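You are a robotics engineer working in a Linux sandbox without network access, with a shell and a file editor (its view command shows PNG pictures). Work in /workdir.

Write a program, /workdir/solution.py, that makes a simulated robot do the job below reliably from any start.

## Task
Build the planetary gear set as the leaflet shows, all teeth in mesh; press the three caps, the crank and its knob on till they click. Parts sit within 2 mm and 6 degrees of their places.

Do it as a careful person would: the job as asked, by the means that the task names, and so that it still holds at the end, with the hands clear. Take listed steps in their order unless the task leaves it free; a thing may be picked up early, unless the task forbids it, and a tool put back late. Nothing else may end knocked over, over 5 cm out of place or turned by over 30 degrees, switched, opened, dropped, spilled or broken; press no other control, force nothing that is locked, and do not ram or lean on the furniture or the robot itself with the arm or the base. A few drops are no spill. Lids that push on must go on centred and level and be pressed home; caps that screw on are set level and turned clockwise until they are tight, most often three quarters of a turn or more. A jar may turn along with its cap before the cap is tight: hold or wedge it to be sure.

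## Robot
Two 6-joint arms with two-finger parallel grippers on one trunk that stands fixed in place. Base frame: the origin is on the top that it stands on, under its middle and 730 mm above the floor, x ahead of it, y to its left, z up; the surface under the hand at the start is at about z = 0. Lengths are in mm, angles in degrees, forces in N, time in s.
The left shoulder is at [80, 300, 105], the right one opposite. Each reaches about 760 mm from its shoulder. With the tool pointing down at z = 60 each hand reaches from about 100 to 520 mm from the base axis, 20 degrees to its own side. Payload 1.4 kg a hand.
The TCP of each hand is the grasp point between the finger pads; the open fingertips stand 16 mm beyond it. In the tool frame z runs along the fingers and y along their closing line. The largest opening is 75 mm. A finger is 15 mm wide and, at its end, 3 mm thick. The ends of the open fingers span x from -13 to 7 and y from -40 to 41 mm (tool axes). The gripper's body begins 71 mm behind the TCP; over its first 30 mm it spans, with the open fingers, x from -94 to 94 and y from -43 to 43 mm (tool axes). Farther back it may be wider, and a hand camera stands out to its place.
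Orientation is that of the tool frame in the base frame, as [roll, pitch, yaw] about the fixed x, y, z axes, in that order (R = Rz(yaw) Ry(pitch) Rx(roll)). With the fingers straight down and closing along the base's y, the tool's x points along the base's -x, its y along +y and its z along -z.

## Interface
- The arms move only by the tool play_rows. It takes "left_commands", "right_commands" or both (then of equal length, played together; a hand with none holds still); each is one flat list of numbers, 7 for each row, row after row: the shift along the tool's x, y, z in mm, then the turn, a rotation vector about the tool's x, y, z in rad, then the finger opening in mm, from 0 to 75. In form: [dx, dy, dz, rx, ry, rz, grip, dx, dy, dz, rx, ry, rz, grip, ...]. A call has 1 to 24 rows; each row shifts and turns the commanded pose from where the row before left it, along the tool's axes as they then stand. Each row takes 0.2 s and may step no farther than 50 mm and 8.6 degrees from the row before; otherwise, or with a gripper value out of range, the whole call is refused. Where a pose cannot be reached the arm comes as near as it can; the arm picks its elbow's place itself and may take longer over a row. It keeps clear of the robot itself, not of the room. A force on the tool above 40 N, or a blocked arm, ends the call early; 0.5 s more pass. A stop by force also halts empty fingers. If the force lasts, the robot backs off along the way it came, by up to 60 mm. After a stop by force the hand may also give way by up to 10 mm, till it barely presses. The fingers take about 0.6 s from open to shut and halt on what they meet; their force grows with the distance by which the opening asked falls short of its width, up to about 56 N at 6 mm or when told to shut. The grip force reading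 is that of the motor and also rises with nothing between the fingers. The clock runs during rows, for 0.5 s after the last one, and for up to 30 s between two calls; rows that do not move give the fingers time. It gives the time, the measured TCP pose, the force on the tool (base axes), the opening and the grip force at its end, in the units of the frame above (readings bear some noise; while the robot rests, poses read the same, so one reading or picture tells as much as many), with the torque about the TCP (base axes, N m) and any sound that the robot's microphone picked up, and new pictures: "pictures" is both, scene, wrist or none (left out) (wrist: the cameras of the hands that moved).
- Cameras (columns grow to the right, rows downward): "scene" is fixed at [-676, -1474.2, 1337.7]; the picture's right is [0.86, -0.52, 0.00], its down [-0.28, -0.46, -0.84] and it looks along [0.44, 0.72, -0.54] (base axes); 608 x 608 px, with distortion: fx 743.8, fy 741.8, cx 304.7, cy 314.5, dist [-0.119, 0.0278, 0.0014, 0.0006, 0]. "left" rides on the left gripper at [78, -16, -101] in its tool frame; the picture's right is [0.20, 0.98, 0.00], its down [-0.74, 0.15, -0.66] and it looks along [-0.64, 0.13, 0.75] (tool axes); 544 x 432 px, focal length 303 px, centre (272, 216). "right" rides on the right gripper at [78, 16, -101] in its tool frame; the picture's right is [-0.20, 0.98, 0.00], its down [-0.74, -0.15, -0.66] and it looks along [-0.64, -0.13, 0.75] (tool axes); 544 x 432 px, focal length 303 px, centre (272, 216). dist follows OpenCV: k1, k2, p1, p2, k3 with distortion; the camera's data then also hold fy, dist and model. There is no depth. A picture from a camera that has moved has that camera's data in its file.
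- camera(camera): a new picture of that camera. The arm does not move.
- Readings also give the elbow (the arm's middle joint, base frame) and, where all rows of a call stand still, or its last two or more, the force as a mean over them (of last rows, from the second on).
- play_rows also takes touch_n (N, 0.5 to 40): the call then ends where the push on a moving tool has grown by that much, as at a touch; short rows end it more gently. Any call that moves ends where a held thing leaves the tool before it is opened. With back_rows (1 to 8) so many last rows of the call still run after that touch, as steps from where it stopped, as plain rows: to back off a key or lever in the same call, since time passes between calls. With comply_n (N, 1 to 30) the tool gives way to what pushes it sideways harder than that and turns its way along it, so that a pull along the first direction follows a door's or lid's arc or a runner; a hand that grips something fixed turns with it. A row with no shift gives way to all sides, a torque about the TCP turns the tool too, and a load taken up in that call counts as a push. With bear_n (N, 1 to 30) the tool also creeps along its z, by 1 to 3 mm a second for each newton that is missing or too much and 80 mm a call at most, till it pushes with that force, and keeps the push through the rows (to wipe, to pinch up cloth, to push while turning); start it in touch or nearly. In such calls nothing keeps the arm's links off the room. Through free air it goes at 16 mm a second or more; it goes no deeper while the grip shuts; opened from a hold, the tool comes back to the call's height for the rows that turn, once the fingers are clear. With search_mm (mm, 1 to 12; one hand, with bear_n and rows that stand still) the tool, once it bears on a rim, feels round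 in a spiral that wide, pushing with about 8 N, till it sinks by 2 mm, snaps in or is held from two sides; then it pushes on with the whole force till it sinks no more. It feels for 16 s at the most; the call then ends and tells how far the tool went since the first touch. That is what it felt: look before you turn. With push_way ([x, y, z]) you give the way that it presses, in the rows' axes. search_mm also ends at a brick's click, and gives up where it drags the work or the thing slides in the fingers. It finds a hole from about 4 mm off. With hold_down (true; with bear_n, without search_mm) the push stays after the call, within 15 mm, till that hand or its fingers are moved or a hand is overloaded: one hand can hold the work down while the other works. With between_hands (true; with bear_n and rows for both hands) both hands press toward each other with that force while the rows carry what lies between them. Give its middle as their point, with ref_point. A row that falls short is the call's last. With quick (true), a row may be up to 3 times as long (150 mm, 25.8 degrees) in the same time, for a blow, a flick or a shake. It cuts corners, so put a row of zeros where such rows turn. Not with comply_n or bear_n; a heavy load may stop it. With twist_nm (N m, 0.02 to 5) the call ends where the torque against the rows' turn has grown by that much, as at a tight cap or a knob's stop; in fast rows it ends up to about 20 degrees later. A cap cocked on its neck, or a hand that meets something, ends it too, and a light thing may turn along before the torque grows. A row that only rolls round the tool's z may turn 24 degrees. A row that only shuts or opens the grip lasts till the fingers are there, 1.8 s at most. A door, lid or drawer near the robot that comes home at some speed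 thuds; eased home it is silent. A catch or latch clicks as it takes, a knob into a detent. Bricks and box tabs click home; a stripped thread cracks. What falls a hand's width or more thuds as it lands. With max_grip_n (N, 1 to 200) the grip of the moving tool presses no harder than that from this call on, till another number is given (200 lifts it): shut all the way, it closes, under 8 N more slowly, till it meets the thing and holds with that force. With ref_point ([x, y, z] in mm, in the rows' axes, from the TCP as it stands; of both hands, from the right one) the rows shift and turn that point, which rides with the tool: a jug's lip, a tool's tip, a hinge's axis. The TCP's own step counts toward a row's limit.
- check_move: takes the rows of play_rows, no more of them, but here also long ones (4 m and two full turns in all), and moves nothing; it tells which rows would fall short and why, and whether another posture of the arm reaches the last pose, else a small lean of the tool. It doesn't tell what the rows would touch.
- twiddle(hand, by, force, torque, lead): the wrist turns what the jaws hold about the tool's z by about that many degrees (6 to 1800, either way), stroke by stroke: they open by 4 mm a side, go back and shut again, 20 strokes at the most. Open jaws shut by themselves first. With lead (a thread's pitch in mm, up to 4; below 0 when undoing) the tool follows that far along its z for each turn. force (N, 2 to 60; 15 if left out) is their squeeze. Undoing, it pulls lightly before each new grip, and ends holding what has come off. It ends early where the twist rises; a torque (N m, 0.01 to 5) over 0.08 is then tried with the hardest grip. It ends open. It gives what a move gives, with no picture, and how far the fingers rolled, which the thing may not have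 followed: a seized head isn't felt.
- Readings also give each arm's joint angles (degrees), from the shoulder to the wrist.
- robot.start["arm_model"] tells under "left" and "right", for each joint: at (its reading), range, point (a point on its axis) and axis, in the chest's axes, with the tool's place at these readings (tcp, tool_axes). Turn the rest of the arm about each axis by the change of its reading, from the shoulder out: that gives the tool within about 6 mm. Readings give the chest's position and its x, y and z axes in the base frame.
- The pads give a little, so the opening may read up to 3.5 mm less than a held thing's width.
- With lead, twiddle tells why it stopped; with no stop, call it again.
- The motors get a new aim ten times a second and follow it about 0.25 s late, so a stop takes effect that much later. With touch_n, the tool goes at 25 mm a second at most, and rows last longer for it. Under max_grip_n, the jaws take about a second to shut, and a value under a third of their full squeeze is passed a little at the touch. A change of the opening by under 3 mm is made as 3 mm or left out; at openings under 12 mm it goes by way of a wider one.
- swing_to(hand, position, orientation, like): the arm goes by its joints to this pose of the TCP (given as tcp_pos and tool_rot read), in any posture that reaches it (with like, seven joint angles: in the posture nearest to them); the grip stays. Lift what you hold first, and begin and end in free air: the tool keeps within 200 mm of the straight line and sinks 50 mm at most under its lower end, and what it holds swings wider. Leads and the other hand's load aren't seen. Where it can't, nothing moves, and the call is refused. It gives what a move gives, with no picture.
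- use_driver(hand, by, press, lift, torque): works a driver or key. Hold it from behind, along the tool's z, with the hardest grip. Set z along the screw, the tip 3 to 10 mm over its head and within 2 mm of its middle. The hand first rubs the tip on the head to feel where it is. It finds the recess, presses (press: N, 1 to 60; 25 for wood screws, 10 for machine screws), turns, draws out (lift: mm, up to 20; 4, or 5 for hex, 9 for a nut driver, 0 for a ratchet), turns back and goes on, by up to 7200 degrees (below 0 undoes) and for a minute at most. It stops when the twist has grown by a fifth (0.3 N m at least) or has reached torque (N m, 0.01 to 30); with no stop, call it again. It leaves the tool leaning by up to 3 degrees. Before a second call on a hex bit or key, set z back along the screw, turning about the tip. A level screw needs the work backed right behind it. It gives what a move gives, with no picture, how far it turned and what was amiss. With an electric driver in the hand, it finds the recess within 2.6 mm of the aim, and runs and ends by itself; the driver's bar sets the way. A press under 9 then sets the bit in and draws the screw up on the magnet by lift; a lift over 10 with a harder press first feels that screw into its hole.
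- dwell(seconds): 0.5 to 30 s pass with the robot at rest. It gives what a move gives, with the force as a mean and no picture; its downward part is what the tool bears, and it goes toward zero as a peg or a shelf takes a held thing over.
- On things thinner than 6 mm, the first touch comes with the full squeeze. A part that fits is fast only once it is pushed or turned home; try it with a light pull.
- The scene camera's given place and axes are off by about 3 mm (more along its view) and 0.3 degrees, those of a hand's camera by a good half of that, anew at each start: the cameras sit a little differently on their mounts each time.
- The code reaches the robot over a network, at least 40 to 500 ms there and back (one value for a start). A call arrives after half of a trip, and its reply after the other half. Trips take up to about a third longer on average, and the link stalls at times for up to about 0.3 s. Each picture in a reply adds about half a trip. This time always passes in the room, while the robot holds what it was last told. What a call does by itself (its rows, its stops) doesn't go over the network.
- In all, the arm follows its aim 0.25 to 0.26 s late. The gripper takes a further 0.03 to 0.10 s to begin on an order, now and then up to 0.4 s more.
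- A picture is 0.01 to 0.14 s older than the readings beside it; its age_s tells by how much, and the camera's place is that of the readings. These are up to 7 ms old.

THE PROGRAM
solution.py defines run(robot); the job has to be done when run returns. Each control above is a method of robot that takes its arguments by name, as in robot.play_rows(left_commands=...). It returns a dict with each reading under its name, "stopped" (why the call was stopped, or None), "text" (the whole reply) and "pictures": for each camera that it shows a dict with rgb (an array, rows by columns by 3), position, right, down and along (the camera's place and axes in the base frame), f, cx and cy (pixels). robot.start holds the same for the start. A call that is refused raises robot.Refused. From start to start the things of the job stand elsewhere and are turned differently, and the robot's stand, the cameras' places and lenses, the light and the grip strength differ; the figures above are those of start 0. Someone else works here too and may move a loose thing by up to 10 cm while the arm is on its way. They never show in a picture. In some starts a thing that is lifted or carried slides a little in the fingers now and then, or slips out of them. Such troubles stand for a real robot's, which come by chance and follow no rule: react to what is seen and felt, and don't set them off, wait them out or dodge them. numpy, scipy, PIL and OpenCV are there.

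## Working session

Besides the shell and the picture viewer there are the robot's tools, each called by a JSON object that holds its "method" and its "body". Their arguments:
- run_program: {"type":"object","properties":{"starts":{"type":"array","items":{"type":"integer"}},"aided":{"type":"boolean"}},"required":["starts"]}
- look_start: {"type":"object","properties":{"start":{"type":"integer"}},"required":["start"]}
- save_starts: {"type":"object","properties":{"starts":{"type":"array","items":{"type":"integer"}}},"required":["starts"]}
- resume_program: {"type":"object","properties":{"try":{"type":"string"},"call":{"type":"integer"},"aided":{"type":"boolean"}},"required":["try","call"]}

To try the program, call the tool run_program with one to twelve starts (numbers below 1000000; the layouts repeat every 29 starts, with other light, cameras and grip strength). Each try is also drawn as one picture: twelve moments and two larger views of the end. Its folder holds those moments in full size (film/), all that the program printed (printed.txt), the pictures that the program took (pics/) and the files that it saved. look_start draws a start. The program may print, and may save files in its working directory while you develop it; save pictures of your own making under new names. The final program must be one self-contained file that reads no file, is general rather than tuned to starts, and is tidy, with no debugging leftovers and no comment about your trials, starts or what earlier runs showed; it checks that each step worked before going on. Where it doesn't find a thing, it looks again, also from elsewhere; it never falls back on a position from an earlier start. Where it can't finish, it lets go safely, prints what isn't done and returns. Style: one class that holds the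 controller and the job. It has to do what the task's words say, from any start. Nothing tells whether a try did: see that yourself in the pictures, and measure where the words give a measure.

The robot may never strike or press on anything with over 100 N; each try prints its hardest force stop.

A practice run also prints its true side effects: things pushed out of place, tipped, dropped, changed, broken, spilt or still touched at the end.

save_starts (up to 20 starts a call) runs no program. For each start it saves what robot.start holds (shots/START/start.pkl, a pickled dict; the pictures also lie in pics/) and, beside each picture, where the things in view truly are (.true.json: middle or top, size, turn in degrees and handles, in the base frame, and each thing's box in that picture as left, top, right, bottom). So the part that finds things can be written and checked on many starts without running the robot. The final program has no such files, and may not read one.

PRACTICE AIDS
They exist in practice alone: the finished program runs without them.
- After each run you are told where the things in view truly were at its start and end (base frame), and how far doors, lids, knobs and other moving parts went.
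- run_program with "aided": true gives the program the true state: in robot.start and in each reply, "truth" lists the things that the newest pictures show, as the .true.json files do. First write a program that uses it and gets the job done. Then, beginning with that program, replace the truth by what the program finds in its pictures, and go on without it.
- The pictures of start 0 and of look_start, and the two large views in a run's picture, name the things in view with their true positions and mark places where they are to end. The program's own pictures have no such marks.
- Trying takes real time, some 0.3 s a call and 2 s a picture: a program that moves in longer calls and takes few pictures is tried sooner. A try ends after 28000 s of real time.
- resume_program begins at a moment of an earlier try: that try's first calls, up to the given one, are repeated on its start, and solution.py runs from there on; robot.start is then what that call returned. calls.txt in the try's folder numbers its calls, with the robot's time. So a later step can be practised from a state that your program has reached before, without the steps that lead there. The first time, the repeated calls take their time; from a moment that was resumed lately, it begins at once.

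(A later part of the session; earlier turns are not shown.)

```bash
cd /workdir && cat src/c_vis.py src/d_arm.py
```

```text
# ---------------------------------------------------------------- pictures


def camera_pose(picture):
    left, _, right = np.linalg.svd(np.array([picture["right"], picture["down"], picture["along"]]).T)
    return pose(picture["position"], left @ right)


def develop(picture, whites):
    """A view from a hand's picture.

    The gripper's grey rail gives the white balance. Shade warms it, so a cool one of its whites so far counts.
    """
    rgb, focal = picture["rgb"], np.array([picture["f"], picture.get("fy", picture["f"])])
    centre = np.array([picture["cx"], picture["cy"]]) - 0.5
    if "dist" in picture:
        rgb = cv2.undistort(rgb, np.vstack([np.c_[np.diag(focal), centre], [0, 0, 1]]), np.array(picture["dist"]))
    white = np.median(rgb[398:428, 180:360].reshape(-1, 3), axis=0) + 1
    whites.append(white / white.mean())
    usual = sorted(whites, key=lambda other: other[0] - other[2])[len(whites) // 3]
    return Record(image=(rgb / usual).astype(np.float32), grey=float(np.median(rgb[:200])) + 1, maps={},
                  focal=focal, centre=centre)


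def backdrop(view):
    """The picture with all small things taken out: the colour of the table around each pixel."""
    if "backdrop" not in view.maps:
        size = view.image.shape[1::-1]
        small = cv2.resize(view.image, None, fx=0.25, fy=0.25, interpolation=cv2.INTER_AREA)
        hidden = cv2.resize(view.hidden, small.shape[1::-1], interpolation=cv2.INTER_AREA) > 0
        small = small[tuple(ndimage.distance_transform_edt(hidden, return_distances=False, return_indices=True))]
        window = 2 * int(np.clip(7.5 * view.focal[0] / view.pose[2, 3], 7, 18)) + 1
        view.maps["backdrop"] = cv2.resize(cv2.medianBlur(np.clip(small, 0, 255).astype(np.uint8), window), size)
    return view.maps["backdrop"].astype(np.float32)


def likeness(view, colour):
    """For each pixel, from 0 to 1, how much it looks like the named colour, also under glare."""
    if colour not in view.maps:
        image, table = cv2.GaussianBlur(view.image, (0, 0), 0.7), backdrop(view)
        red, green, blue = cv2.split(image)
        top = np.maximum(np.maximum(red, green), blue) + 8
        low = np.minimum(np.minimum(red, green), blue)
        light = (red + green + blue) / 3 / view.grey
        neutral = ramp(np.maximum(np.maximum(red - blue, (green - red) * 0.9), (blue - red) * 0.7) / top, 0.3, 0.1)

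        def orange():
            warmth, behind = (shades @ np.float32([0.5, 0.5, -1]) for shades in (image, table))
            hue = (red - green) / np.maximum(red - blue, 5)
            plain = ramp((red - blue) / top, 0.62, 0.78)
            standing_out = ramp((warmth - 1.15 * np.maximum(behind, 0)) / top, 0.02, 0.11)
            return (np.maximum(plain, standing_out * ramp((red - blue) / top, 0.25, 0.4))
                    * ramp(hue, 0.26, 0.38) * ramp(hue, 0.95, 0.85))

        def black():
            hue = table - table.mean(axis=2, keepdims=True)
            strength = np.linalg.norm(hue, axis=2) + 1e-3
            brightest = table.max(axis=2) + 8
            darkness = np.take_along_axis(image, table.argmax(axis=2)[..., None], 2)[..., 0] / brightest
            tinted = np.sum(image * hue, axis=2) / strength / top / (strength / brightest + 0.06)
            on_wood = ramp((table[..., 0] - table[..., 2]) / brightest, 0.04, 0.1)
            own = (ramp((top - 8 - low) / (top + 12), 0.5, 0.35)
                   * np.maximum(on_wood, ramp((red - blue) / top, 0.22, 0.1)))
            return np.maximum(ramp(darkness, 0.88, 0.62) * ramp(tinted, 0.75, 0.35), ramp(light, 0.4, 0.2)) * own

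        def yellow():
            strength = (np.minimum(red, green) - blue) / top
            pale = ramp(strength, 0.1, 0.22) * ramp((2 * green - red - blue) / top, 0.08, 0.22) * ramp(light, 0.9, 1.2)
            return np.maximum(ramp(strength, 0.26, 0.5), pale)

        def knob_green():
            behind = np.clip((table[..., 1] - table[..., 2]) / (table.max(axis=2) + 8), 0, 0.16)
            return ramp((green - blue) / top - behind, 0.07, 0.28) * ramp((green - red) / top, 0.08, 0.3)

        rules = {
            "yellow": yellow,
            "red": lambda: ramp(np.minimum(red - 2 * green + blue, red - blue) / top, 0.25, 0.5),
            "blue": lambda: ramp((blue - np.maximum(green, red)) / top, 0.17, 0.36),
            "green": knob_green,
            "orange": orange,
            "vivid orange": lambda: likeness(view, "orange") * ramp((red - blue) / top, 0.52, 0.66),
            "grey": lambda: neutral * ramp(light, 0.1, 0.25),
            "white": lambda: neutral * (0.6 * ramp(light, 0.35, 0.7) + 0.4 * ramp(light, 1.1, 1.7)),
            "black": black,
            "finger": lambda: ramp(light, 1.15, 0.55) * ramp((top - 8 - low) / (top + 12), 0.3, 0.14),
            "mat": lambda: ramp(np.minimum((green - red) / 2, green - blue) / top, 0.0, 0.1),
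            "wood": lambda: ramp(np.minimum(red - green, red - blue) / top, 0.06, 0.16),
        }
        view.maps[colour] = rules[colour]().astype(np.float32)
    return view.maps[colour]


def pixels(view, points):
    """Where points, given in the camera's own axes, show in its picture."""
    return points[..., :2] / np.maximum(points[..., 2:], 5.0) * view.focal + view.centre


def project(view, points):
    return pixels(view, apply(inverse(view.pose), points))


def ground_point(view, pixel, height):
    """Where the line of sight through a pixel comes down to that height."""
    ray = view.pose[:3, :3] @ np.r_[(pixel - view.centre) / view.focal, 1]
    return view.pose[:3, 3] + ray * (height - view.pose[2, 3]) / min(ray[2], -0.02)


def sample(image, places, outside=0.0):
    places = np.asarray(places, np.float32)
    if places.ndim == 2:
        return sample(image, places[:, None], outside)[:, 0]
    return cv2.remap(image, places[..., 0], places[..., 1], cv2.INTER_LINEAR, borderValue=outside)


def cover(view, shape, place):
    """The mask of the pixels that a solid covers."""
    mask = np.zeros(view.image.shape[:2], np.uint8)
    local = inverse(view.pose) @ place
    front = np.sum((inverse(local)[:3, 3] - shape.quads[:, 0]) * shape.facing, axis=1) > 0

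    def corners(points):
        return np.round(np.clip(pixels(view, apply(local, points)), -2000, 2000) * 16).astype(np.int32)

    for quad in corners(shape.quads[front]):
        cv2.fillConvexPoly(mask, quad, 1, shift=4)
    for lid in shape.lids:
        cv2.fillPoly(mask, [corners(loop) for loop in lid], 1, shift=4)
    return mask


def grown(mask, size):
    return cv2.dilate(mask, np.ones((size, size), np.uint8)).astype(np.float32)


def outline(view, shape, place, hidden):
    """The visible outline of a solid: its points (own axes), their pixels and outward normals."""
    local = inverse(view.pose) @ place
    sight = inverse(local)[:3, 3] - shape.points
    rim = np.sum(sight * shape.left, axis=1) * np.sum(sight * shape.right, axis=1) < 0
    points = shape.points[rim]
    spots = pixels(view, apply(local, points))
    along = unit(pixels(view, apply(local, points + 0.1 * shape.along[rim])) - spots)
    normals = np.c_[along[:, 1], -along[:, 0]]
    outward = pixels(view, apply(local, points + 0.1 * (shape.left + shape.right)[rim])) - spots
    normals *= np.where(np.sum(normals * outward, axis=1) < 0, -1, 1)[:, None]
    mask = cover(view, shape, place).astype(np.float32)
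    keep = sample(mask, spots + 2.0 * normals) < 0.3
    for step in (-2.5, 2.5):
        keep &= sample(hidden, spots + step * normals, 1.0) < 0.1
    return points[keep], spots[keep], normals[keep]


def find_edges(view, colour, spots, normals, reach, hidden):
    """Along each normal: how far off the colour's edge lies, in pixels, and how far to trust that."""
    steps = np.arange(-reach - 1.5, reach + 1.6, 0.5)
    lines = spots[:, None] + steps[None, :, None] * normals[:, None]
    profile = sample(likeness(view, colour), lines)
    drop = (profile[:, :-6] - profile[:, 6:]) * (sample(hidden, lines[:, 3:-3], 1.0) < 0.1)
    steps = steps[3:-3]
    best = np.argmax(drop * (1 - 0.5 * (steps / reach) ** 2), axis=1)
    weights = np.maximum(drop, 0) * (np.abs(steps - steps[best, None]) <= 1.5)
    found = weights @ steps / (weights.sum(axis=1) + 1e-6)
    return found, ramp(drop[np.arange(len(best)), best], 0.1, 0.4)


def refine_edges(view, spots, normals, found):
    """Moves each edge to where the pixels are half way between the colours on its two sides."""
    steps = np.linspace(-2.2, 2.2, 11)
    for _ in range(2):
        lines = spots[:, None] + (found[:, None] + steps)[..., None] * normals[:, None]
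        shades = sample(view.image, lines)
        shades = shades - shades[:, -1:]
        span = shades[:, 0]
        span = span - 0.7 * span.mean(axis=1, keepdims=True)
        share = np.einsum("nsc,nc->ns", shades, span)
        share = np.clip(share / (share[:, :1] + 1e-6), -0.2, 1.2)
        found = found + np.clip((share.sum(axis=1) - 5.5) * 0.44, -0.8, 0.8)
    return found


def member(kind, hidden, seat=np.eye(4), play=(0.01, 0.01), home=None):
    """One solid of a group. It may stand off its home by the first play and be turned by the second."""
    return Record(kind=kind, hidden=hidden, seat=seat, play=np.array(play)[[0, 0, 1]],
                  home=seat[:2, 3] if home is None else home, twist=0.0, share=0.0, count=0, total=0)


def edge_equations(view, one, place, reach):
    """How far off the picture's edges lie from a member's outline, and how its pose and play move them."""
    own = place @ one.seat
    points, spots, normals = outline(view, one.kind.shape, own, one.hidden)
    if len(points) < 6:
        return None
    found, trust = find_edges(view, one.kind.colour, spots, normals, reach, one.hidden)
    if reach <= 2:
        found = refine_edges(view, spots, normals, found)
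    world, camera = apply(own, points), inverse(view.pose)
    local, pull = apply(camera, world), view.focal * normals
    gradient = np.c_[pull, -np.sum(pull * local[:, :2], axis=1) / local[:, 2]] / local[:, 2:] @ camera[:3, :3]
    whole = np.c_[gradient, np.radians(np.cross(world - place[:3, 3], gradient))]
    play = np.c_[gradient @ place[:3, :2], np.radians(np.cross(world - own[:3, 3], gradient)) @ own[:3, 2]]
    return whole, np.c_[play, np.ones(len(points))], found, trust


def match(view, members, place, slack, reaches=(6, 4, 2.5, 2, 2), axes=np.eye(3), expected=None):
    """Fits the pose of a group of solids to the edges in the picture.

    slack is the spread of the pose about the expected one: three shifts and three turns, along the
    given axes. Each member has four more unknowns: its play, and a blur that widens its outline.
    The result holds the pose, the share of the outline that agrees with it, and what the picture
    alone tells of the pose: its information matrix and the pull that is left.
    """
    expected = place if expected is None else expected
    frame, size = np.kron(np.eye(2), axes), 6 + 4 * len(members)
    prior = np.diag(np.concatenate([np.zeros(6)] + [np.r_[one.play, 0.12] ** -2.0 for one in members]))
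    bound = np.pad(frame @ np.diag(1 / np.square(slack)) @ frame.T, (0, size - 6))
    for reach in reaches:
        rows = []
        for index, one in enumerate(members):
            equations = edge_equations(view, one, place, reach)
            if equations is not None:
                whole, own, found, trust = equations
                rows.append(np.c_[whole, np.pad(own, ((0, 0), (4 * index, size - 10 - 4 * index))), found, trust,
                                  trust * min(1.0, 40 / len(found)), np.full(len(found), index)])
        if not rows:
            return None
        slopes, (found, trust, worth, owner) = np.vstack(rows)[:, :size], np.vstack(rows)[:, size:].T
        strayed = np.concatenate([offset(place, expected)] + [np.r_[one.seat[:2, 3] - one.home, one.twist, 0]
                                                              for one in members])
        noise, step = max(0.3, reach / 7), np.zeros(size)
        for softness in (4, 3, 2, 1.5, 1.5):
            weights = worth / noise ** 2 / (1 + ((found - slopes @ step) / (softness * noise)) ** 2) ** 2
            normal, right = slopes.T * weights @ slopes + prior, slopes.T * weights @ found - prior @ strayed
            step = np.linalg.solve(normal + bound, right - bound @ strayed)
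        place = nudged(place, step)
        for one, (x, y, twist, _) in zip(members, step[6:].reshape(-1, 4)):
            one.seat, one.twist = shift(x, y) @ one.seat @ spin(2, twist), one.twist + twist
    agrees = (np.abs(found - slopes @ step) < 1.0) & (trust > 0.3)
    for index, one in enumerate(members):
        one.count, one.total = int(agrees[owner == index].sum()), int(np.sum(owner == index))
        one.share = one.count / max(1, one.total)
    left, carry = right - normal @ step, np.linalg.solve(normal[6:, 6:], normal[6:, :6]).T
    return Record(pose=place, share=agrees.mean(), count=int(agrees.sum()), pull=left[:6] - carry @ left[6:],
                  information=normal[:6, :6] - carry @ normal[6:, :6])


def match_grid(view, yaw):
    """Fits the pose of the mat's printed grid, which tells the camera's height and lean very closely.

    The picture is laid flat and cut into tiles; in each, the lines must have the same phase.
    """
    brightness = np.log(view.image.sum(axis=2) + 20)
    mat = np.float32((likeness(view, "mat") > 0.5) & (view.hidden < 0.5))
    place = pose(ground_point(view, view.centre - [0, 30], 0)) @ spin(2, yaw)
    cells = np.moveaxis(np.indices((360, 360, 1)), 0, -1)[:, :, 0] - [180.0, 180, 0]

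    def tiles(values):
        return values.reshape(18, 20, 18, 20, -1).mean(axis=(1, 3)).reshape(18 * 18, -1)

    for reach in (30, 90, 400):
        spots = project(view, apply(place, cells))
        mask, flat = cv2.erode(np.floor(sample(mat, spots)), np.ones((5, 5))), sample(brightness, spots)
        lines = mask * np.clip(flat - cv2.blur(flat * mask, (10, 10)) / (cv2.blur(mask, (10, 10)) + 1e-3), -0.15, 0.15)
        waves = tiles(lines[..., None] * np.exp(-2j * np.pi * cells[..., :2] / GRID_PITCH))
        tile, way = np.nonzero((tiles(mask) > 0.7) & (np.abs(waves) > 0.15 * np.sqrt(tiles(lines ** 2))))
        points, across = apply(place, tiles(cells)[tile]), place[:3, way].T
        rays = points - view.pose[:3, 3]
        across = across - np.outer(np.sum(rays * across, axis=1) / (rays @ place[:3, 2]), place[:3, 2])
        slopes = np.c_[across, np.radians(np.cross(points - place[:3, 3], across))]
        paired = (np.linalg.norm(points[:, None] - points, axis=2) < reach) & (way[:, None] == way)
        one, other = np.nonzero(np.triu(paired, 1))
        if min(np.bincount(way, minlength=2)) < 12 or len(one) < 20:
            return None
        found = np.angle(waves[tile, way][other] / waves[tile, way][one]) * GRID_PITCH / (2 * np.pi)
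        slopes, step = slopes[one] - slopes[other], np.zeros(6)
        noise = np.hypot(*np.linalg.norm(rays, axis=1)[[one, other]]) / 1200
        for softness in (20, 8, 4, 2, 2):
            weights = noise ** -2 / (1 + ((found - slopes @ step) / (softness * noise)) ** 2) ** 2
            normal = slopes.T * weights @ slopes * len(tile) / len(one) / 2
            step = np.linalg.solve(normal + np.diag([1, 1, 0.02, 0.5, 0.5, 0.05]),
                                   slopes.T * weights @ found * len(tile) / len(one) / 2)
        place = nudged(place, step)
    if np.mean(np.abs(found - slopes @ step) < 3 * noise) < 0.75:
        return None
    flat = np.diag([0, 0, 1, 1, 1, 1])
    return Record(pose=place, information=flat @ normal @ flat)


def overlap(view, kind, place, hidden):
    """How well a part's mask and its colour coincide."""
    mask = cover(view, kind.shape, place)
    coloured, free = likeness(view, kind.colour) > 0.4, hidden < 0.5
    inside, around = (mask > 0) & free, (grown(mask, 9) > 0) & free
    return (inside & coloured).sum() / max(1, (inside | around & coloured).sum())


def filled(view, kind, place):
    """How much of the room that a part would take in the picture has its colour."""
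    inside = (cover(view, kind.shape, place) > 0) & (view.hidden < 0.5)
    return likeness(view, kind.colour)[inside].sum() / max(50, inside.sum())


def spills(view, kind, place, former):
    """How much of a held part at this pose shows its colour where it was not in its former pose."""
    inside = (cover(view, kind.shape, place) > 0) & (view.hand < 0.5)
    beyond = inside & (grown(cover(view, kind.shape, former), 3) < 0.5)
    return np.sum(likeness(view, kind.colour)[beyond] > 0.4) / max(200, inside.sum())


def on_table(view, kind, place):
    """How much of what surrounds a part in the picture is green mat or bare wood."""
    mask = cover(view, kind.shape, place)
    around = (grown(mask, 19) > grown(mask, 7)) & (view.hidden < 0.5)
    return np.maximum(likeness(view, "mat"), likeness(view, "wood"))[around].sum() / max(1, around.sum())


def shows(view, kind, place):
    """How much of a part would show in the picture."""
    return np.mean(sample(view.hidden, project(view, apply(place, kind.shape.points[::5])), 1.0) < 0.5)


def guesses(view, kind, leans, blob):
    """The poses on the table, leaning by one of these angles, that explain a blob best."""
    area = blob.sum()
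    centre = np.array(cv2.mean(np.argwhere(blob)[:, None, ::-1].astype(np.float32))[:2])
    scored = []
    for lean in leans:
        rest, period = leaning(kind, lean), 360 if lean else kind.period
        middle = apply(rest, kind.middle)
        for yaw in np.arange(0, period, min(15, period / 4)) if period else [0]:
            spot = ground_point(view, centre, middle[2])
            for _ in range(2):
                place = shift(*spot[:2]) @ spin(2, yaw) @ rest
                mask = cover(view, kind.shape, place) * (view.hidden < 0.5)
                moments = cv2.moments(mask)
                if not 0.45 < area / max(1, moments["m00"]) < 1.6:
                    break
                shown = np.array([moments["m10"], moments["m01"]]) / moments["m00"]
                spot = spot + ground_point(view, centre, middle[2]) - ground_point(view, shown, middle[2])
            else:
                common = np.count_nonzero(mask & blob)
                scored.append((common / (area + moments["m00"] - common) - 0.04 * (lean != leans[0]), place))
    scored.sort(key=lambda pair: -pair[0])
    return [place for score, place in scored[:3] if score > max(0.4, scored[0][0] - 0.1)]


def best_match(view, kind, starts, slack, reaches=(10, 6, 4, 2.5, 2, 2)):
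    """The best fit of a single part from several starting poses, or None if none is convincing."""
    fits = []
    for start in starts:
        fit = match(view, [member(kind, view.hidden)], start, slack, reaches)
        if fit and fit.count >= 10 and fit.share > 0.55 and shows(view, kind, fit.pose) > 0.4:
            common = overlap(view, kind, fit.pose, view.hidden)
            fit.score = fit.share * common
            if common > 0.6:
                fits.append(fit)
            if fit.score > 0.8:
                break
    return max(fits, key=lambda fit: fit.score, default=None)


def detect(view, kind, slack, fallen=False):
    """Fits of all parts of a kind that lie on the table in this view."""
    size, leans, fits = np.ptp(kind.shape.points, axis=0).max(), kind.rests + kind.falls * fallen, []
    for colour in [kind.colour] + ["vivid orange"] * (kind is CRANK):
        mask = ((likeness(view, colour) > 0.4) & (view.hidden < 0.5)).astype(np.uint8)
        for fit in fits:
            mask[grown(cover(view, kind.shape, fit.pose), 5) > 0] = 0
        count, labels, stats, centres = cv2.connectedComponentsWithStats(
            cv2.morphologyEx(mask, cv2.MORPH_OPEN, np.ones((3, 3), np.uint8)))
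        for label in range(1, count):
            distance = np.linalg.norm(ground_point(view, centres[label], 5) - view.pose[:3, 3])
            span = stats[label, 2:4].max() * distance / view.focal[0]
            if stats[label, 4] >= 25 and distance < 620 and 0.5 < span / size < 2.6:
                fit = best_match(view, kind, guesses(view, kind, leans, labels == label), slack)
                fits += [fit] * (fit is not None)
    return fits


def bore_evidence(view, place, hidden):
    """Above zero if the foot of a cap or knob shows its dark bore at this pose, below if it is seen to be closed."""
    facing = unit(place[:3, 3] - view.pose[:3, 3]) @ place[:3, 2]
    inner, outer = (project(view, apply(place, np.c_[circle(radius), np.zeros(24)])) for radius in (1.5, 4.3))
    if facing < 0.3 or sample(hidden, inner, 1.0).max() > 0.1:
        return 0.0
    inner, outer = (sample(view.image[..., 1], spots) + 5 for spots in (inner, outer))
    return (facing - 0.3) * np.clip(math.log(np.median(outer) / np.percentile(inner, 15)) - 0.2, -0.3, 0.3)


def detail_evidence(view, kind, place, hidden):
    """How strongly the picture shows edges where a part's detail has them; NaN if that is hidden."""
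    _, spots, normals = outline(view, kind.detail, place, hidden)
    if len(spots) < 15:
        return np.nan
    inner, outer = sample(view.image, spots - normals), sample(view.image, spots + normals)
    return np.mean(np.sqrt(np.abs(inner - outer).sum(axis=1) / ((inner + outer).sum(axis=1) + 30)))


def twin_evidence(view, kind, place, hidden):
    """How much this picture speaks for each twin of a pose; near pictures count for more."""
    scale = view.focal[0] / np.linalg.norm(place[:3, 3] - view.pose[:3, 3])
    evidence = np.array([bore_evidence(view, place @ twin, hidden) if not kind.period
                         else detail_evidence(view, kind, place @ twin, hidden) for twin in kind.twins])
    return np.nan_to_num(evidence - evidence.mean()) * scale ** 2


# ---------------------------------------------------------------- the arms

SIDES = {"left": 1, "right": -1}
LOWEST = np.array([-148, -88, 24, -88, 2, -118.0])
HIGHEST = np.array([173, 118, 175, 88, 178, 118.0])
STIFFNESS = np.array([80, 80, 80, 10, 10, 10]) * 1000 * np.pi / 180  # N mm per degree
WRIST = np.array([-44, 0, -166.3])
# What the readings miss: six joint offsets, four joints' sag in degrees per N m, the shift and lean of the stand.
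ERROR_SPREAD = np.array([1, 1, 1, 3, 3, 3, 0.1, 0.15, 0.6, 0.5, 1.5, 1.5, 1.5, 0.3, 1])
# A finger's sections: z, back, front and thickness, in the tool's axes.
FINGER = np.array([(-71, -60, 9, 24), (-44.5, -47, 7.7, 19.3), (-13, -26.8, 7, 6.9), (8, -11.8, 6.8, 3.5),
                   (12.2, -7, 7.5, 2), (15, -4.7, 5.2, 1.7)])


def chain(side, joints):
    """The joints' places and axes, and the tool's pose."""
    links = [shift(60, 300 * side, 105) @ spin(2, -side * joints[0]), shift(20) @ spin(1, joints[1]),
             shift(z=264) @ spin(1, joints[2] - 90), shift(245, 0, 60) @ spin(1, joints[3] - 90),
             shift(z=-74) @ spin(0, side * (joints[4] - 90)), spin(2, side * joints[5])]
    frames = np.array(list(accumulate(links, np.matmul)))
    axes = frames[np.arange(6), :3, [2, 1, 1, 1, 0, 2]] * np.array([-side, 1, 1, 1, side, side])[:, None]
    return frames[:, :3, 3], axes, frames[5] @ pose(WRIST) @ DOWN


def joints_for(side, tools):
    """The joint angles for one tool pose or many; NaN where the arm is too short."""
    x, y, z = np.moveaxis(tools[..., :3, 3] + tools[..., :3, :3] @ WRIST - [60, 300 * side, 105], -1, 0)
    bearing = np.arctan2(y, x)
    cos, sin = np.cos(bearing)[..., None], np.sin(bearing)[..., None]
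    link = tools[..., :3, :3] * [-1, 1, -1]
    ahead, across = cos * link[..., 0, :] + sin * link[..., 1, :], cos * link[..., 1, :] - sin * link[..., 0, :]
    pitch = np.arctan2(ahead[..., 2], link[..., 2, 2])
    out, up = np.hypot(x, y) - 20 + 74 * np.sin(pitch), z + 74 * np.cos(pitch)
    forearm = math.hypot(245, 60)
    bend = (out ** 2 + up ** 2 - 264 ** 2 - forearm ** 2) / (2 * 264 * forearm)
    bend = np.arccos(np.where(np.abs(bend) <= 1, bend, np.nan))
    shoulder = np.arctan2(out, up) - np.arctan2(forearm * np.sin(bend), 264 + forearm * np.cos(bend))
    elbow = bend + math.atan2(60, 245)
    return np.degrees(np.stack([-side * bearing, shoulder, elbow, pitch + np.pi - shoulder - elbow,
                                np.pi / 2 - side * np.arcsin(np.clip(across[..., 2], -1, 1)),
                                side * np.arctan2(across[..., 0], across[..., 1])], -1))


def bending(side, joints):
    """How the first ten of an arm's errors turn its joints in this posture."""
    places, axes, tool = chain(side, joints)
    centres = np.vstack([(places[1:4] + places[2:5]) / 2, places[4], apply(tool, [-35, 0, -100])])
    weights = np.array([1.47, 0.98, 0.47, 0.4, 0.9])[:, None] * [0, 0, -9.81e-3]
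    torques = [np.cross(centres[j - 1:] - places[j], weights[j - 1:]).sum(axis=0) @ axes[j] for j in range(1, 5)]
    return np.c_[np.eye(6), np.eye(6)[:, 1:5] * torques]


def fingers(opening):
    return solid(*[loft(*[(box(back, front, *sorted([way * opening / 2, way * (opening / 2 + thick)])), z)
                          for z, back, front, thick in FINGER]) for way in (1, -1)], spacing=2)


def finger_balls(narrow, wide):
    """Balls (x, y, z, radius) on the skin of the room that the fingers take between two openings."""
    balls = []
    for z in (15.3, 12, 8, 2, -5, -13, -24, -36, -50):
        back, front, thick = (np.interp(z, FINGER[:, 0], FINGER[:, k]) for k in (1, 2, 3))
        balls += [(x, way * y, z, 0 if z > -10 else 2) for x in np.linspace(back, front, 3 if z > 10 else 4)
                  for y in (narrow / 2, wide / 2 + thick) for way in (1, -1)]
    return np.array(balls)


def body_balls(side):
    """Balls that fill the gripper's body, its camera and the wrist."""
    rail = [(x, y, -83, 13) for x in (-82, -45, -5) for y in (-45, 0, 45)]
    return np.array(rail + [(-44, 0, -115, 45), (-44, 0, -166, 48), (87, -18 * side, -112, 24),
                            (45, -10 * side, -115, 18)], float)


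def distances(points, posts):
    """How far each point is from the nearest post; below zero inside one."""
    x, y, z = np.moveaxis(points[..., None].astype(np.float32), -2, 0)
    posts = posts.astype(np.float32)
    beside = np.abs(np.hypot(x - posts[:, 0], y - posts[:, 1]) - posts[:, 2]) - posts[:, 3]
    above = z - posts[:, 4]
    return np.where(np.minimum(beside, above) > 0, np.hypot(beside, above), np.maximum(beside, above)).min(axis=-1)
```

```bash
cd /workdir && cat src/e_job.py
```

```text
# ---------------------------------------------------------------- the job

LIFT, GAPE, SLACKEN = 45.0, 14.0, 6.0
RELAY_COST, PATIENCE = 6, 18
SIDEWAYS = np.array([0.5, 0.5, 0, 0.5, 0.5, 0.5])
CELL, GRID_START, GRID_SIZE = 8.0, np.array([-80, -720, 0]), (112, 181, 42)
# The robot's own mast, shoulders and foot plates.
ROBOT_POSTS = np.array(discs([(0, 0)], 60, 800) + discs([(60, 300), (60, -300)], 66, 220)
                       + discs([(60, y) for y in (-370, -230, 230, 370)], 45, 20), float)
LOW_AIR = (0, 0, 0, 2000, 32)
# How far a part may be from where it is expected: before the calibration, after it, and in a close look.
ROUGH, FAIR, FINE = (20, 20, 12, 3, 3, 15), (8, 8, 3, 1.2, 1.2, 15), (4, 4, 0.4, 0.25, 0.25, 8)
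# Postures to look from: distance and bearing from the shoulder (outward above zero), the hand's turn, the opening.
OUTLOOKS = [(300, 12, 0, 75), (335, -15, 0, 0), (335, -42, 0, 0), (270, -66, 0, 0), (200, -42, 0, 75),
            (170, -50, -40, 75), (135, -8, 0, 0), (170, 20, 25, 75), (230, 35, 0, 75)]
PARKING = (230, 35)
# Where a part that misses its pin is set down next: along the line of sight, and across it.
PECKS = np.array([(0, 0), (-1.3, 0), (1.3, 0), (0, 1.2), (0, -1.2), (-2.6, 0), (2.6, 0), *circle(2.4, 4, start=45)])


class Setback(Exception):
    """A step did not work out; the job may go on from a new look."""


class Lost(Setback):
    """Something has to be looked for all over the table."""


class Awkward(Setback):
    """The part has to be gripped anew."""


class GearBuilder:
    """Surveys the table, then fetches, fits and checks the parts one by one."""

    def __init__(self, robot):
        self.robot = robot
        self.arms = [Record(name=name, side=side, errors=np.zeros(len(ERROR_SPREAD)), stand=np.eye(4), grip=75.0,
                            held=None, parked=False, whites=[]) for name, side in SIDES.items()]
        self.take_readings(robot.start)
        for arm in self.arms:
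            arm.aim = arm.read
            arm.mount = inverse(arm.read) @ camera_pose(robot.start["pictures"][arm.name])
        self.base, self.mat = None, Record(pose=np.eye(4))
        self.loose, self.fitted, self.sightings, self.shunned, self.refuted = [], [], [], [], []
        self.room = np.full(GRID_SIZE, 500.0)
        self.surveys, self.clicks, self.trued, self.upset = 0, 0, False, set()

    # ------------------------------------------------------------ moving

    def take_readings(self, reply):
        self.reply = reply
        for arm in self.arms:
            rotation = Rotation.from_euler("xyz", reply[f"{arm.name}_tool_rot"], degrees=True).as_matrix()
            arm.read, arm.opening = pose(reply[f"{arm.name}_tcp_pos"], rotation), reply[f"{arm.name}_opening"]
            arm.force, arm.moment = np.array(reply[f"{arm.name}_wrist_force"]), np.array(reply[f"{arm.name}_moment"])

    def tool(self, arm, joints=None):
        """Where the tool truly is, now or at these joint readings."""
        joints = joints_for(arm.side, arm.read) if joints is None else joints
        return arm.stand @ chain(arm.side, joints + bending(arm.side, joints) @ arm.errors[:10])[2]

    def joints_to_read(self, arm, tool):
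        """The joint readings at which the tool is truly at this pose."""
        joints = true = joints_for(arm.side, inverse(arm.stand) @ tool)
        if np.isnan(true).any():
            raise Setback(f"a pose is beyond the {arm.name} arm")
        for _ in range(2):
            joints = true - bending(arm.side, joints) @ arm.errors[:10]
        return joints

    def play(self, arm, path):
        """Moves the arm's aim through poses, given as they would read; tells why it stopped, if it did."""
        rows = []
        for before, after in zip([arm.aim] + path, path):
            step = offset(after, before)
            count = math.ceil(max(np.linalg.norm(step[:3]) / 40, np.linalg.norm(step[3:]) / 8, 1))
            for k in range(count):
                row = inverse(nudged(before, step * k / count)) @ nudged(before, step * (k + 1) / count)
                rows.append(np.r_[row[:3, 3], np.radians(turn_vector(row)), arm.grip])
        arm.aim = path[-1]
        for first in range(0, len(rows), 24):
            commands = {f"{arm.name}_commands": np.concatenate(rows[first:first + 24]).tolist()}
            try:
                self.take_readings(self.robot.play_rows(**commands))
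            except self.robot.Refused as refusal:
                arm.aim = arm.read
                return str(refusal)
            self.clicks += any(sound in self.reply["text"] for sound in ("snap", "click"))
            if self.reply["stopped"] or "out of reach" in self.reply["text"]:
                arm.aim = arm.read
                return self.reply["stopped"] or "out of reach"
        return None

    def glide(self, arm, tool, stride=10.0, lasting=0.0):
        """Moves the tool straight to a true pose, allowing for the share of the present lag that will last."""
        goal = chain(arm.side, self.joints_to_read(arm, tool))[2]
        step = offset(nudged(goal, lasting * offset(arm.aim, arm.read)), arm.aim)
        count = math.ceil(max(np.linalg.norm(step[:3]) / stride, np.linalg.norm(step[3:]) / 4, 1))
        return self.play(arm, [nudged(arm.aim, step * (k + 1) / count) for k in range(count)])

    def settle(self, arm, tool, tolerance=0.5):
        """Corrects the lag of the soft joints until the tool is at a true pose; backs off from what is in the way.

        A share of each lag is taken to be lasting, so that the aim comes to be where the arm rests.
        """
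        sag = np.zeros(6)
        for count in range(15):
            step = offset(tool, self.tool(arm))
            if math.hypot(*step[:2]) < tolerance and abs(step[2]) < 2 * tolerance and np.linalg.norm(step[3:]) < 0.6:
                return
            if count > 9 and np.linalg.norm(step[:3]) < 0.5 * (count - 8):
                return
            if self.glide(arm, tool, lasting=0.6 if count < 4 else 0.35):
                sag = np.zeros(6)
                break
            lag = offset(arm.read, arm.aim)
            if np.linalg.norm((sag + lag)[:3]) > 12 or arm.force[2] > 9 and (sag + lag)[2] > 5:
                break
            arm.aim, sag = nudged(arm.aim, 0.12 * lag), sag + 0.12 * lag
        arm.aim = nudged(arm.aim, -sag)
        self.glide(arm, shift(z=8) @ self.tool(arm))
        self.check_hold(arm)
        self.shunned.append((arm, tool))
        raise Setback(f"something is in the way of the {arm.name} hand")

    def set_grip(self, arm, opening):
        arm.grip = float(np.clip(opening, 0, 75))
        self.play(arm, [arm.aim])

    def press(self, arm, force):
        """Pushes straight down with the fingertips and eases off again; the soft joints are the spring."""
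        joints = joints_for(arm.side, arm.read)
        places, axes, tool = chain(arm.side, joints)
        torques = -force * np.cross(axes, apply(tool, [0, 0, 13]) - places)[:, 2]
        strain = np.clip(joints + 1.06 * torques / STIFFNESS, LOWEST + 1, HIGHEST - 1) - joints
        path = [chain(arm.side, joints + share * strain)[2] for share in np.linspace(0.2, 1, int(force / 2.5))]
        if not self.play(arm, path + path[-1:] * 3):
            self.play(arm, path[-2::-2] + path[:1])
            self.play(arm, [arm.read])

    def rise(self, arm, height):
        """Lifts the tool straight up, as far toward that height as the arm allows."""
        goals = [shift(z=share * height) @ self.tool(arm) for share in (1, 0.8, 0.6, 0.4, 0.2)]
        for goal in goals:
            if self.margins(arm, goal).min() > 1:
                self.glide(arm, goal, 8, SIDEWAYS)
                if self.regain_aim(arm, 0):
                    self.glide(arm, goal, 8)
                return

    @staticmethod
    def regain_aim(arm, share):
        """Takes a share of a small lag to be lasting. A large lag with no load tells that a stop has shifted the aim."""
        lag = offset(arm.read, arm.aim)
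        large = np.linalg.norm(lag * [1, 1, 1, 3, 3, 3]) > 10
        shifted = large and abs(arm.force[2]) < 6 and np.linalg.norm(arm.moment) < 0.18
        arm.aim = nudged(arm.aim, (0.9 * shifted if large else share) * lag)
        return shifted

    def travel(self, arm, joints):
        """Takes the arm to these joint readings by the lowest way that is clear; the other arm parks first."""
        for other in self.arms:
            if other is not arm and self.surveys:
                self.park(other)
        arm.parked = False
        ends, posts = (joints_for(arm.side, arm.read), joints), np.vstack([self.posts(arm.held), LOW_AIR])
        wanted = min(14, *self.clearance(arm, ends, posts) - 1)
        routes = [np.array(start + end[::-1]) for start in self.ways_out(arm, ends[0])
                  for end in self.ways_out(arm, ends[1])]
        lengths = [np.cumsum(np.r_[0, np.abs(np.diff(route, axis=0) * [1.3, 1.3, 1.3, 1, 1, 0.7]).max(axis=1) + 1e-6])
                   for route in routes]
        best, best_gap = None, -np.inf
        for route, length in sorted(zip(routes, lengths), key=lambda pair: pair[1][-1]):
            count = math.ceil(length[-1] / (2.6 if arm.held else 3.4)) + 1
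            share = np.arange(1, count + 1) / count
            along = length[-1] * (share - 0.4 * np.sin(2 * np.pi * share) / (2 * np.pi))
            postures = np.array([np.interp(along, length, column) for column in route.T]).T
            gap = self.clearance(arm, postures, posts).min()
            if gap > best_gap:
                best, best_gap = postures, gap
            if gap >= wanted:
                break
        stopped = self.play(arm, [chain(arm.side, posture)[2] for posture in best])
        self.check_hold(arm)
        if stopped:
            self.shunned.append((arm, self.tool(arm, joints)))
            raise Setback(f"the {arm.name} arm did not get there ({stopped})")
        self.regain_aim(arm, 0.3)

    def ways_out(self, arm, joints):
        """Ways from a posture up into free air, as lists of postures."""
        ways = [[joints]]
        higher = joints_for(arm.side, shift(z=30) @ chain(arm.side, joints)[2])
        if np.all((higher > LOWEST + 1) & (higher < HIGHEST - 1)):
            ways.append([joints, higher])
        drawn_in = np.r_[joints[0], 0, 93, 80, 90, joints[5]]
        return ways + [ways[-1] + [ways[-1][-1] + share * (drawn_in - ways[-1][-1])] for share in (0.25, 0.55, 1)]

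    def outlook(self, arm, distance, bearing, yaw=0):
        """The joint readings that hold the hand high over the table, its camera looking down and ahead."""
        x, y = circle(distance, 1, 60, 300, bearing)[0]
        tool = tool_at(x, arm.side * y, min(160, 120 + distance / 5), arm.side * (bearing + yaw), distance / 28 - 5)
        return joints_for(arm.side, tool)

    def park(self, arm):
        if not arm.parked:
            arm.parked = True
            self.travel(arm, self.outlook(arm, *PARKING))
            arm.parked = True

    def oversee(self, arms, part):
        """Takes the handiest of these arms to where its camera has a part in full view; tells which."""
        tools = np.array([tool_at(*middle_of(part)[:2], height, yaw, pitch) @ shift(aside)
                          for height in (100, 135) for aside in (-15, 70)
                          for yaw in range(0, 360, 15) for pitch in (-10, 0, 10, 20, 30)])
        tools = tools[self.gaps(tools, np.vstack([finger_balls(0, 75), body_balls(0)]), ROBOT_POSTS)[1] > 15]
        flatness = ramp(unit(tools[:, :3] @ [78, 0, -101, 1] - middle_of(part))[:, 2], 0.85, 0.5)
        costs = np.array([self.effort(arm, tools, (0, 75), 0, self.posts(arm.held)) + 3 * arm.parked + 8 * flatness
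                          + np.linalg.norm(tools[:, :3, 3] - middle_of(part), axis=1) / 10 for arm in arms])
        if not np.isfinite(costs).any():
            raise Lost(f"no hand can have a close look at the {part.kind.name}")
        hand, index = np.unravel_index(np.argmin(costs), costs.shape)
        arm = arms[hand]
        arm.grip = arm.grip if arm.held else 75.0
        self.travel(arm, self.joints_to_read(arm, tools[index]))
        return arm

    # ------------------------------------------------------------ keeping clear

    def posts(self, without=None):
        parts = [self.base] * (self.base is not None) + self.fitted + self.loose
        return np.vstack([ROBOT_POSTS] + [posts_of(part.kind, self.place_of(part))
                                          for part in parts if part is not without])

    def place_of(self, part):
        return self.base.pose @ part.seat if among(part, self.fitted) else part.pose

    def gaps(self, tools, balls, posts):
        """For each tool pose, how far the balls stay from the table and the posts, and from all else."""
        points = np.einsum("nij,bj->nbi", tools[:, :3, :3], balls[:, :3]) + tools[:, None, :3, 3]
        low, high = points.min(axis=(0, 1))[:2], points.max(axis=(0, 1))[:2]
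        reach = (posts[:, 2] + posts[:, 3] + balls[:, 3].max() + 30)[:, None]
        near = np.all((posts[:, :2] > low - reach) & (posts[:, :2] < high + reach), axis=1)
        hard = np.minimum(points[..., 2], distances(points, posts[near]) if near.any() else np.inf)
        soft = ndimage.map_coordinates(self.room, np.moveaxis((points - GRID_START) / CELL, -1, 0), order=1,
                                       mode="nearest")
        return (hard - balls[:, 3]).min(axis=1), (soft - balls[:, 3]).min(axis=1)

    def clearance(self, arm, postures, posts):
        """How far the hand and its load stay from everything, in each of these postures."""
        balls = [finger_balls(*sorted([arm.opening, max(arm.grip, arm.opening * (arm.held is not None))])),
                 body_balls(arm.side)]
        if arm.held:
            points = arm.held.kind.shape.points
            balls.append(np.pad(apply(arm.in_hand, points[::max(1, len(points) // 70)]), ((0, 0), (0, 1))))
        return np.minimum(*self.gaps(np.array([self.tool(arm, posture) for posture in postures]),
                                     np.vstack(balls), posts))

    def margins(self, arm, tools):
        """How far each joint stays from its ends at these true tool poses."""
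        joints = joints_for(arm.side, inverse(arm.stand) @ tools) - arm.errors[:6]
        return np.nan_to_num(np.minimum(joints - LOWEST, HIGHEST - joints), nan=-99)

    def effort(self, arm, tools, openings, lift, posts):
        """The cost of working at each tool pose, coming from so far above it; infinite where it can't be done."""
        shape, tools = tools.shape[:-2], tools.reshape(-1, 4, 4)
        margins = np.minimum(self.margins(arm, tools), self.margins(arm, shift(z=lift) @ tools))
        usable = (margins.min(axis=1) > 2.5) & (np.abs(tools[:, 2, 1]) < 0.15) & (tools[:, 2, 2] < -0.3)
        cost, tools = np.full(len(tools), np.inf), tools[usable]
        if len(tools):
            tips, tips_room = self.gaps(tools, finger_balls(*openings), posts)
            body, body_room = self.gaps(tools, body_balls(arm.side), posts)
            room = np.minimum(tips_room, body_room)
            total = ((np.degrees(np.arccos(np.minimum(-tools[:, 2, 2], 1))) / 22) ** 2
                     + 4 * ramp((margins[usable] * [1, 1, 1, 2.5, 1, 1]).min(axis=1), 16, 2) ** 2
                     + 2 * ramp(tips, 3, 0.5) ** 2 + 6 * ramp(body, 22, 2) ** 2 + (np.maximum(22 - room, 0) / 7) ** 2)
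            for other, tool in self.shunned:
                apart = (np.linalg.norm(tools[:, :3, 3] - tool[:3, 3], axis=1) / 80
                         + np.linalg.norm(tools[:, :3, :3] - tool[:3, :3], axis=(1, 2)) / 0.9)
                total += 5 * (other is arm) * ramp(apart, 1.5, 0.5)
            cost[usable] = np.where((tips > 0.3) & (body > 2) & (room > -22), total, np.inf)
        return cost.reshape(shape)

    # ------------------------------------------------------------ looking

    def look(self, arm):
        """A picture from a hand that has come to rest, with the joint readings that belong to it."""
        self.take_readings(self.robot.dwell(seconds=0.5))
        view = develop(self.robot.camera(camera=arm.name)["pictures"][arm.name], arm.whites)
        view.arm, view.joints, view.opening = arm, joints_for(arm.side, arm.read), arm.opening
        self.aim(view)
        return view

    def aim(self, view):
        """Gives a view its pose by the newest calibration, and the mask of what the hand hides in it."""
        view.tool = self.tool(view.arm, view.joints)
        view.pose = view.tool @ view.arm.mount
        mask = cover(view, fingers(view.opening), view.tool)
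        view.hand = grown(mask, 5)
        view.hand[250:] = grown(mask, 15)[250:]
        view.hand[325:] = 1
        view.hidden = view.hand
        if view.arm.held:
            load = cover(view, view.arm.held.kind.shape, view.tool @ view.arm.in_hand)
            view.hidden = np.maximum(view.hand, grown(load, 5))

    def calibrate_mount(self, arm, views):
        """Finds how the camera truly sits on the hand, from the fingers' outlines."""
        steps = []
        for view in views:
            hand = Record(shape=fingers(view.opening), colour="finger")
            below = np.zeros_like(view.hidden)
            below[290:] = 1
            fit = match(view, [member(hand, below)], view.tool, (2, 2, 2, 0.2, 0.2, 0.2), (10, 6, 4, 2.5, 2, 2))
            if fit and fit.share > 0.5 and view.opening > 50:
                steps.append(offset(inverse(fit.pose) @ view.pose, arm.mount))
        if steps:
            arm.mount = nudged(arm.mount, np.median(steps, axis=0))
```

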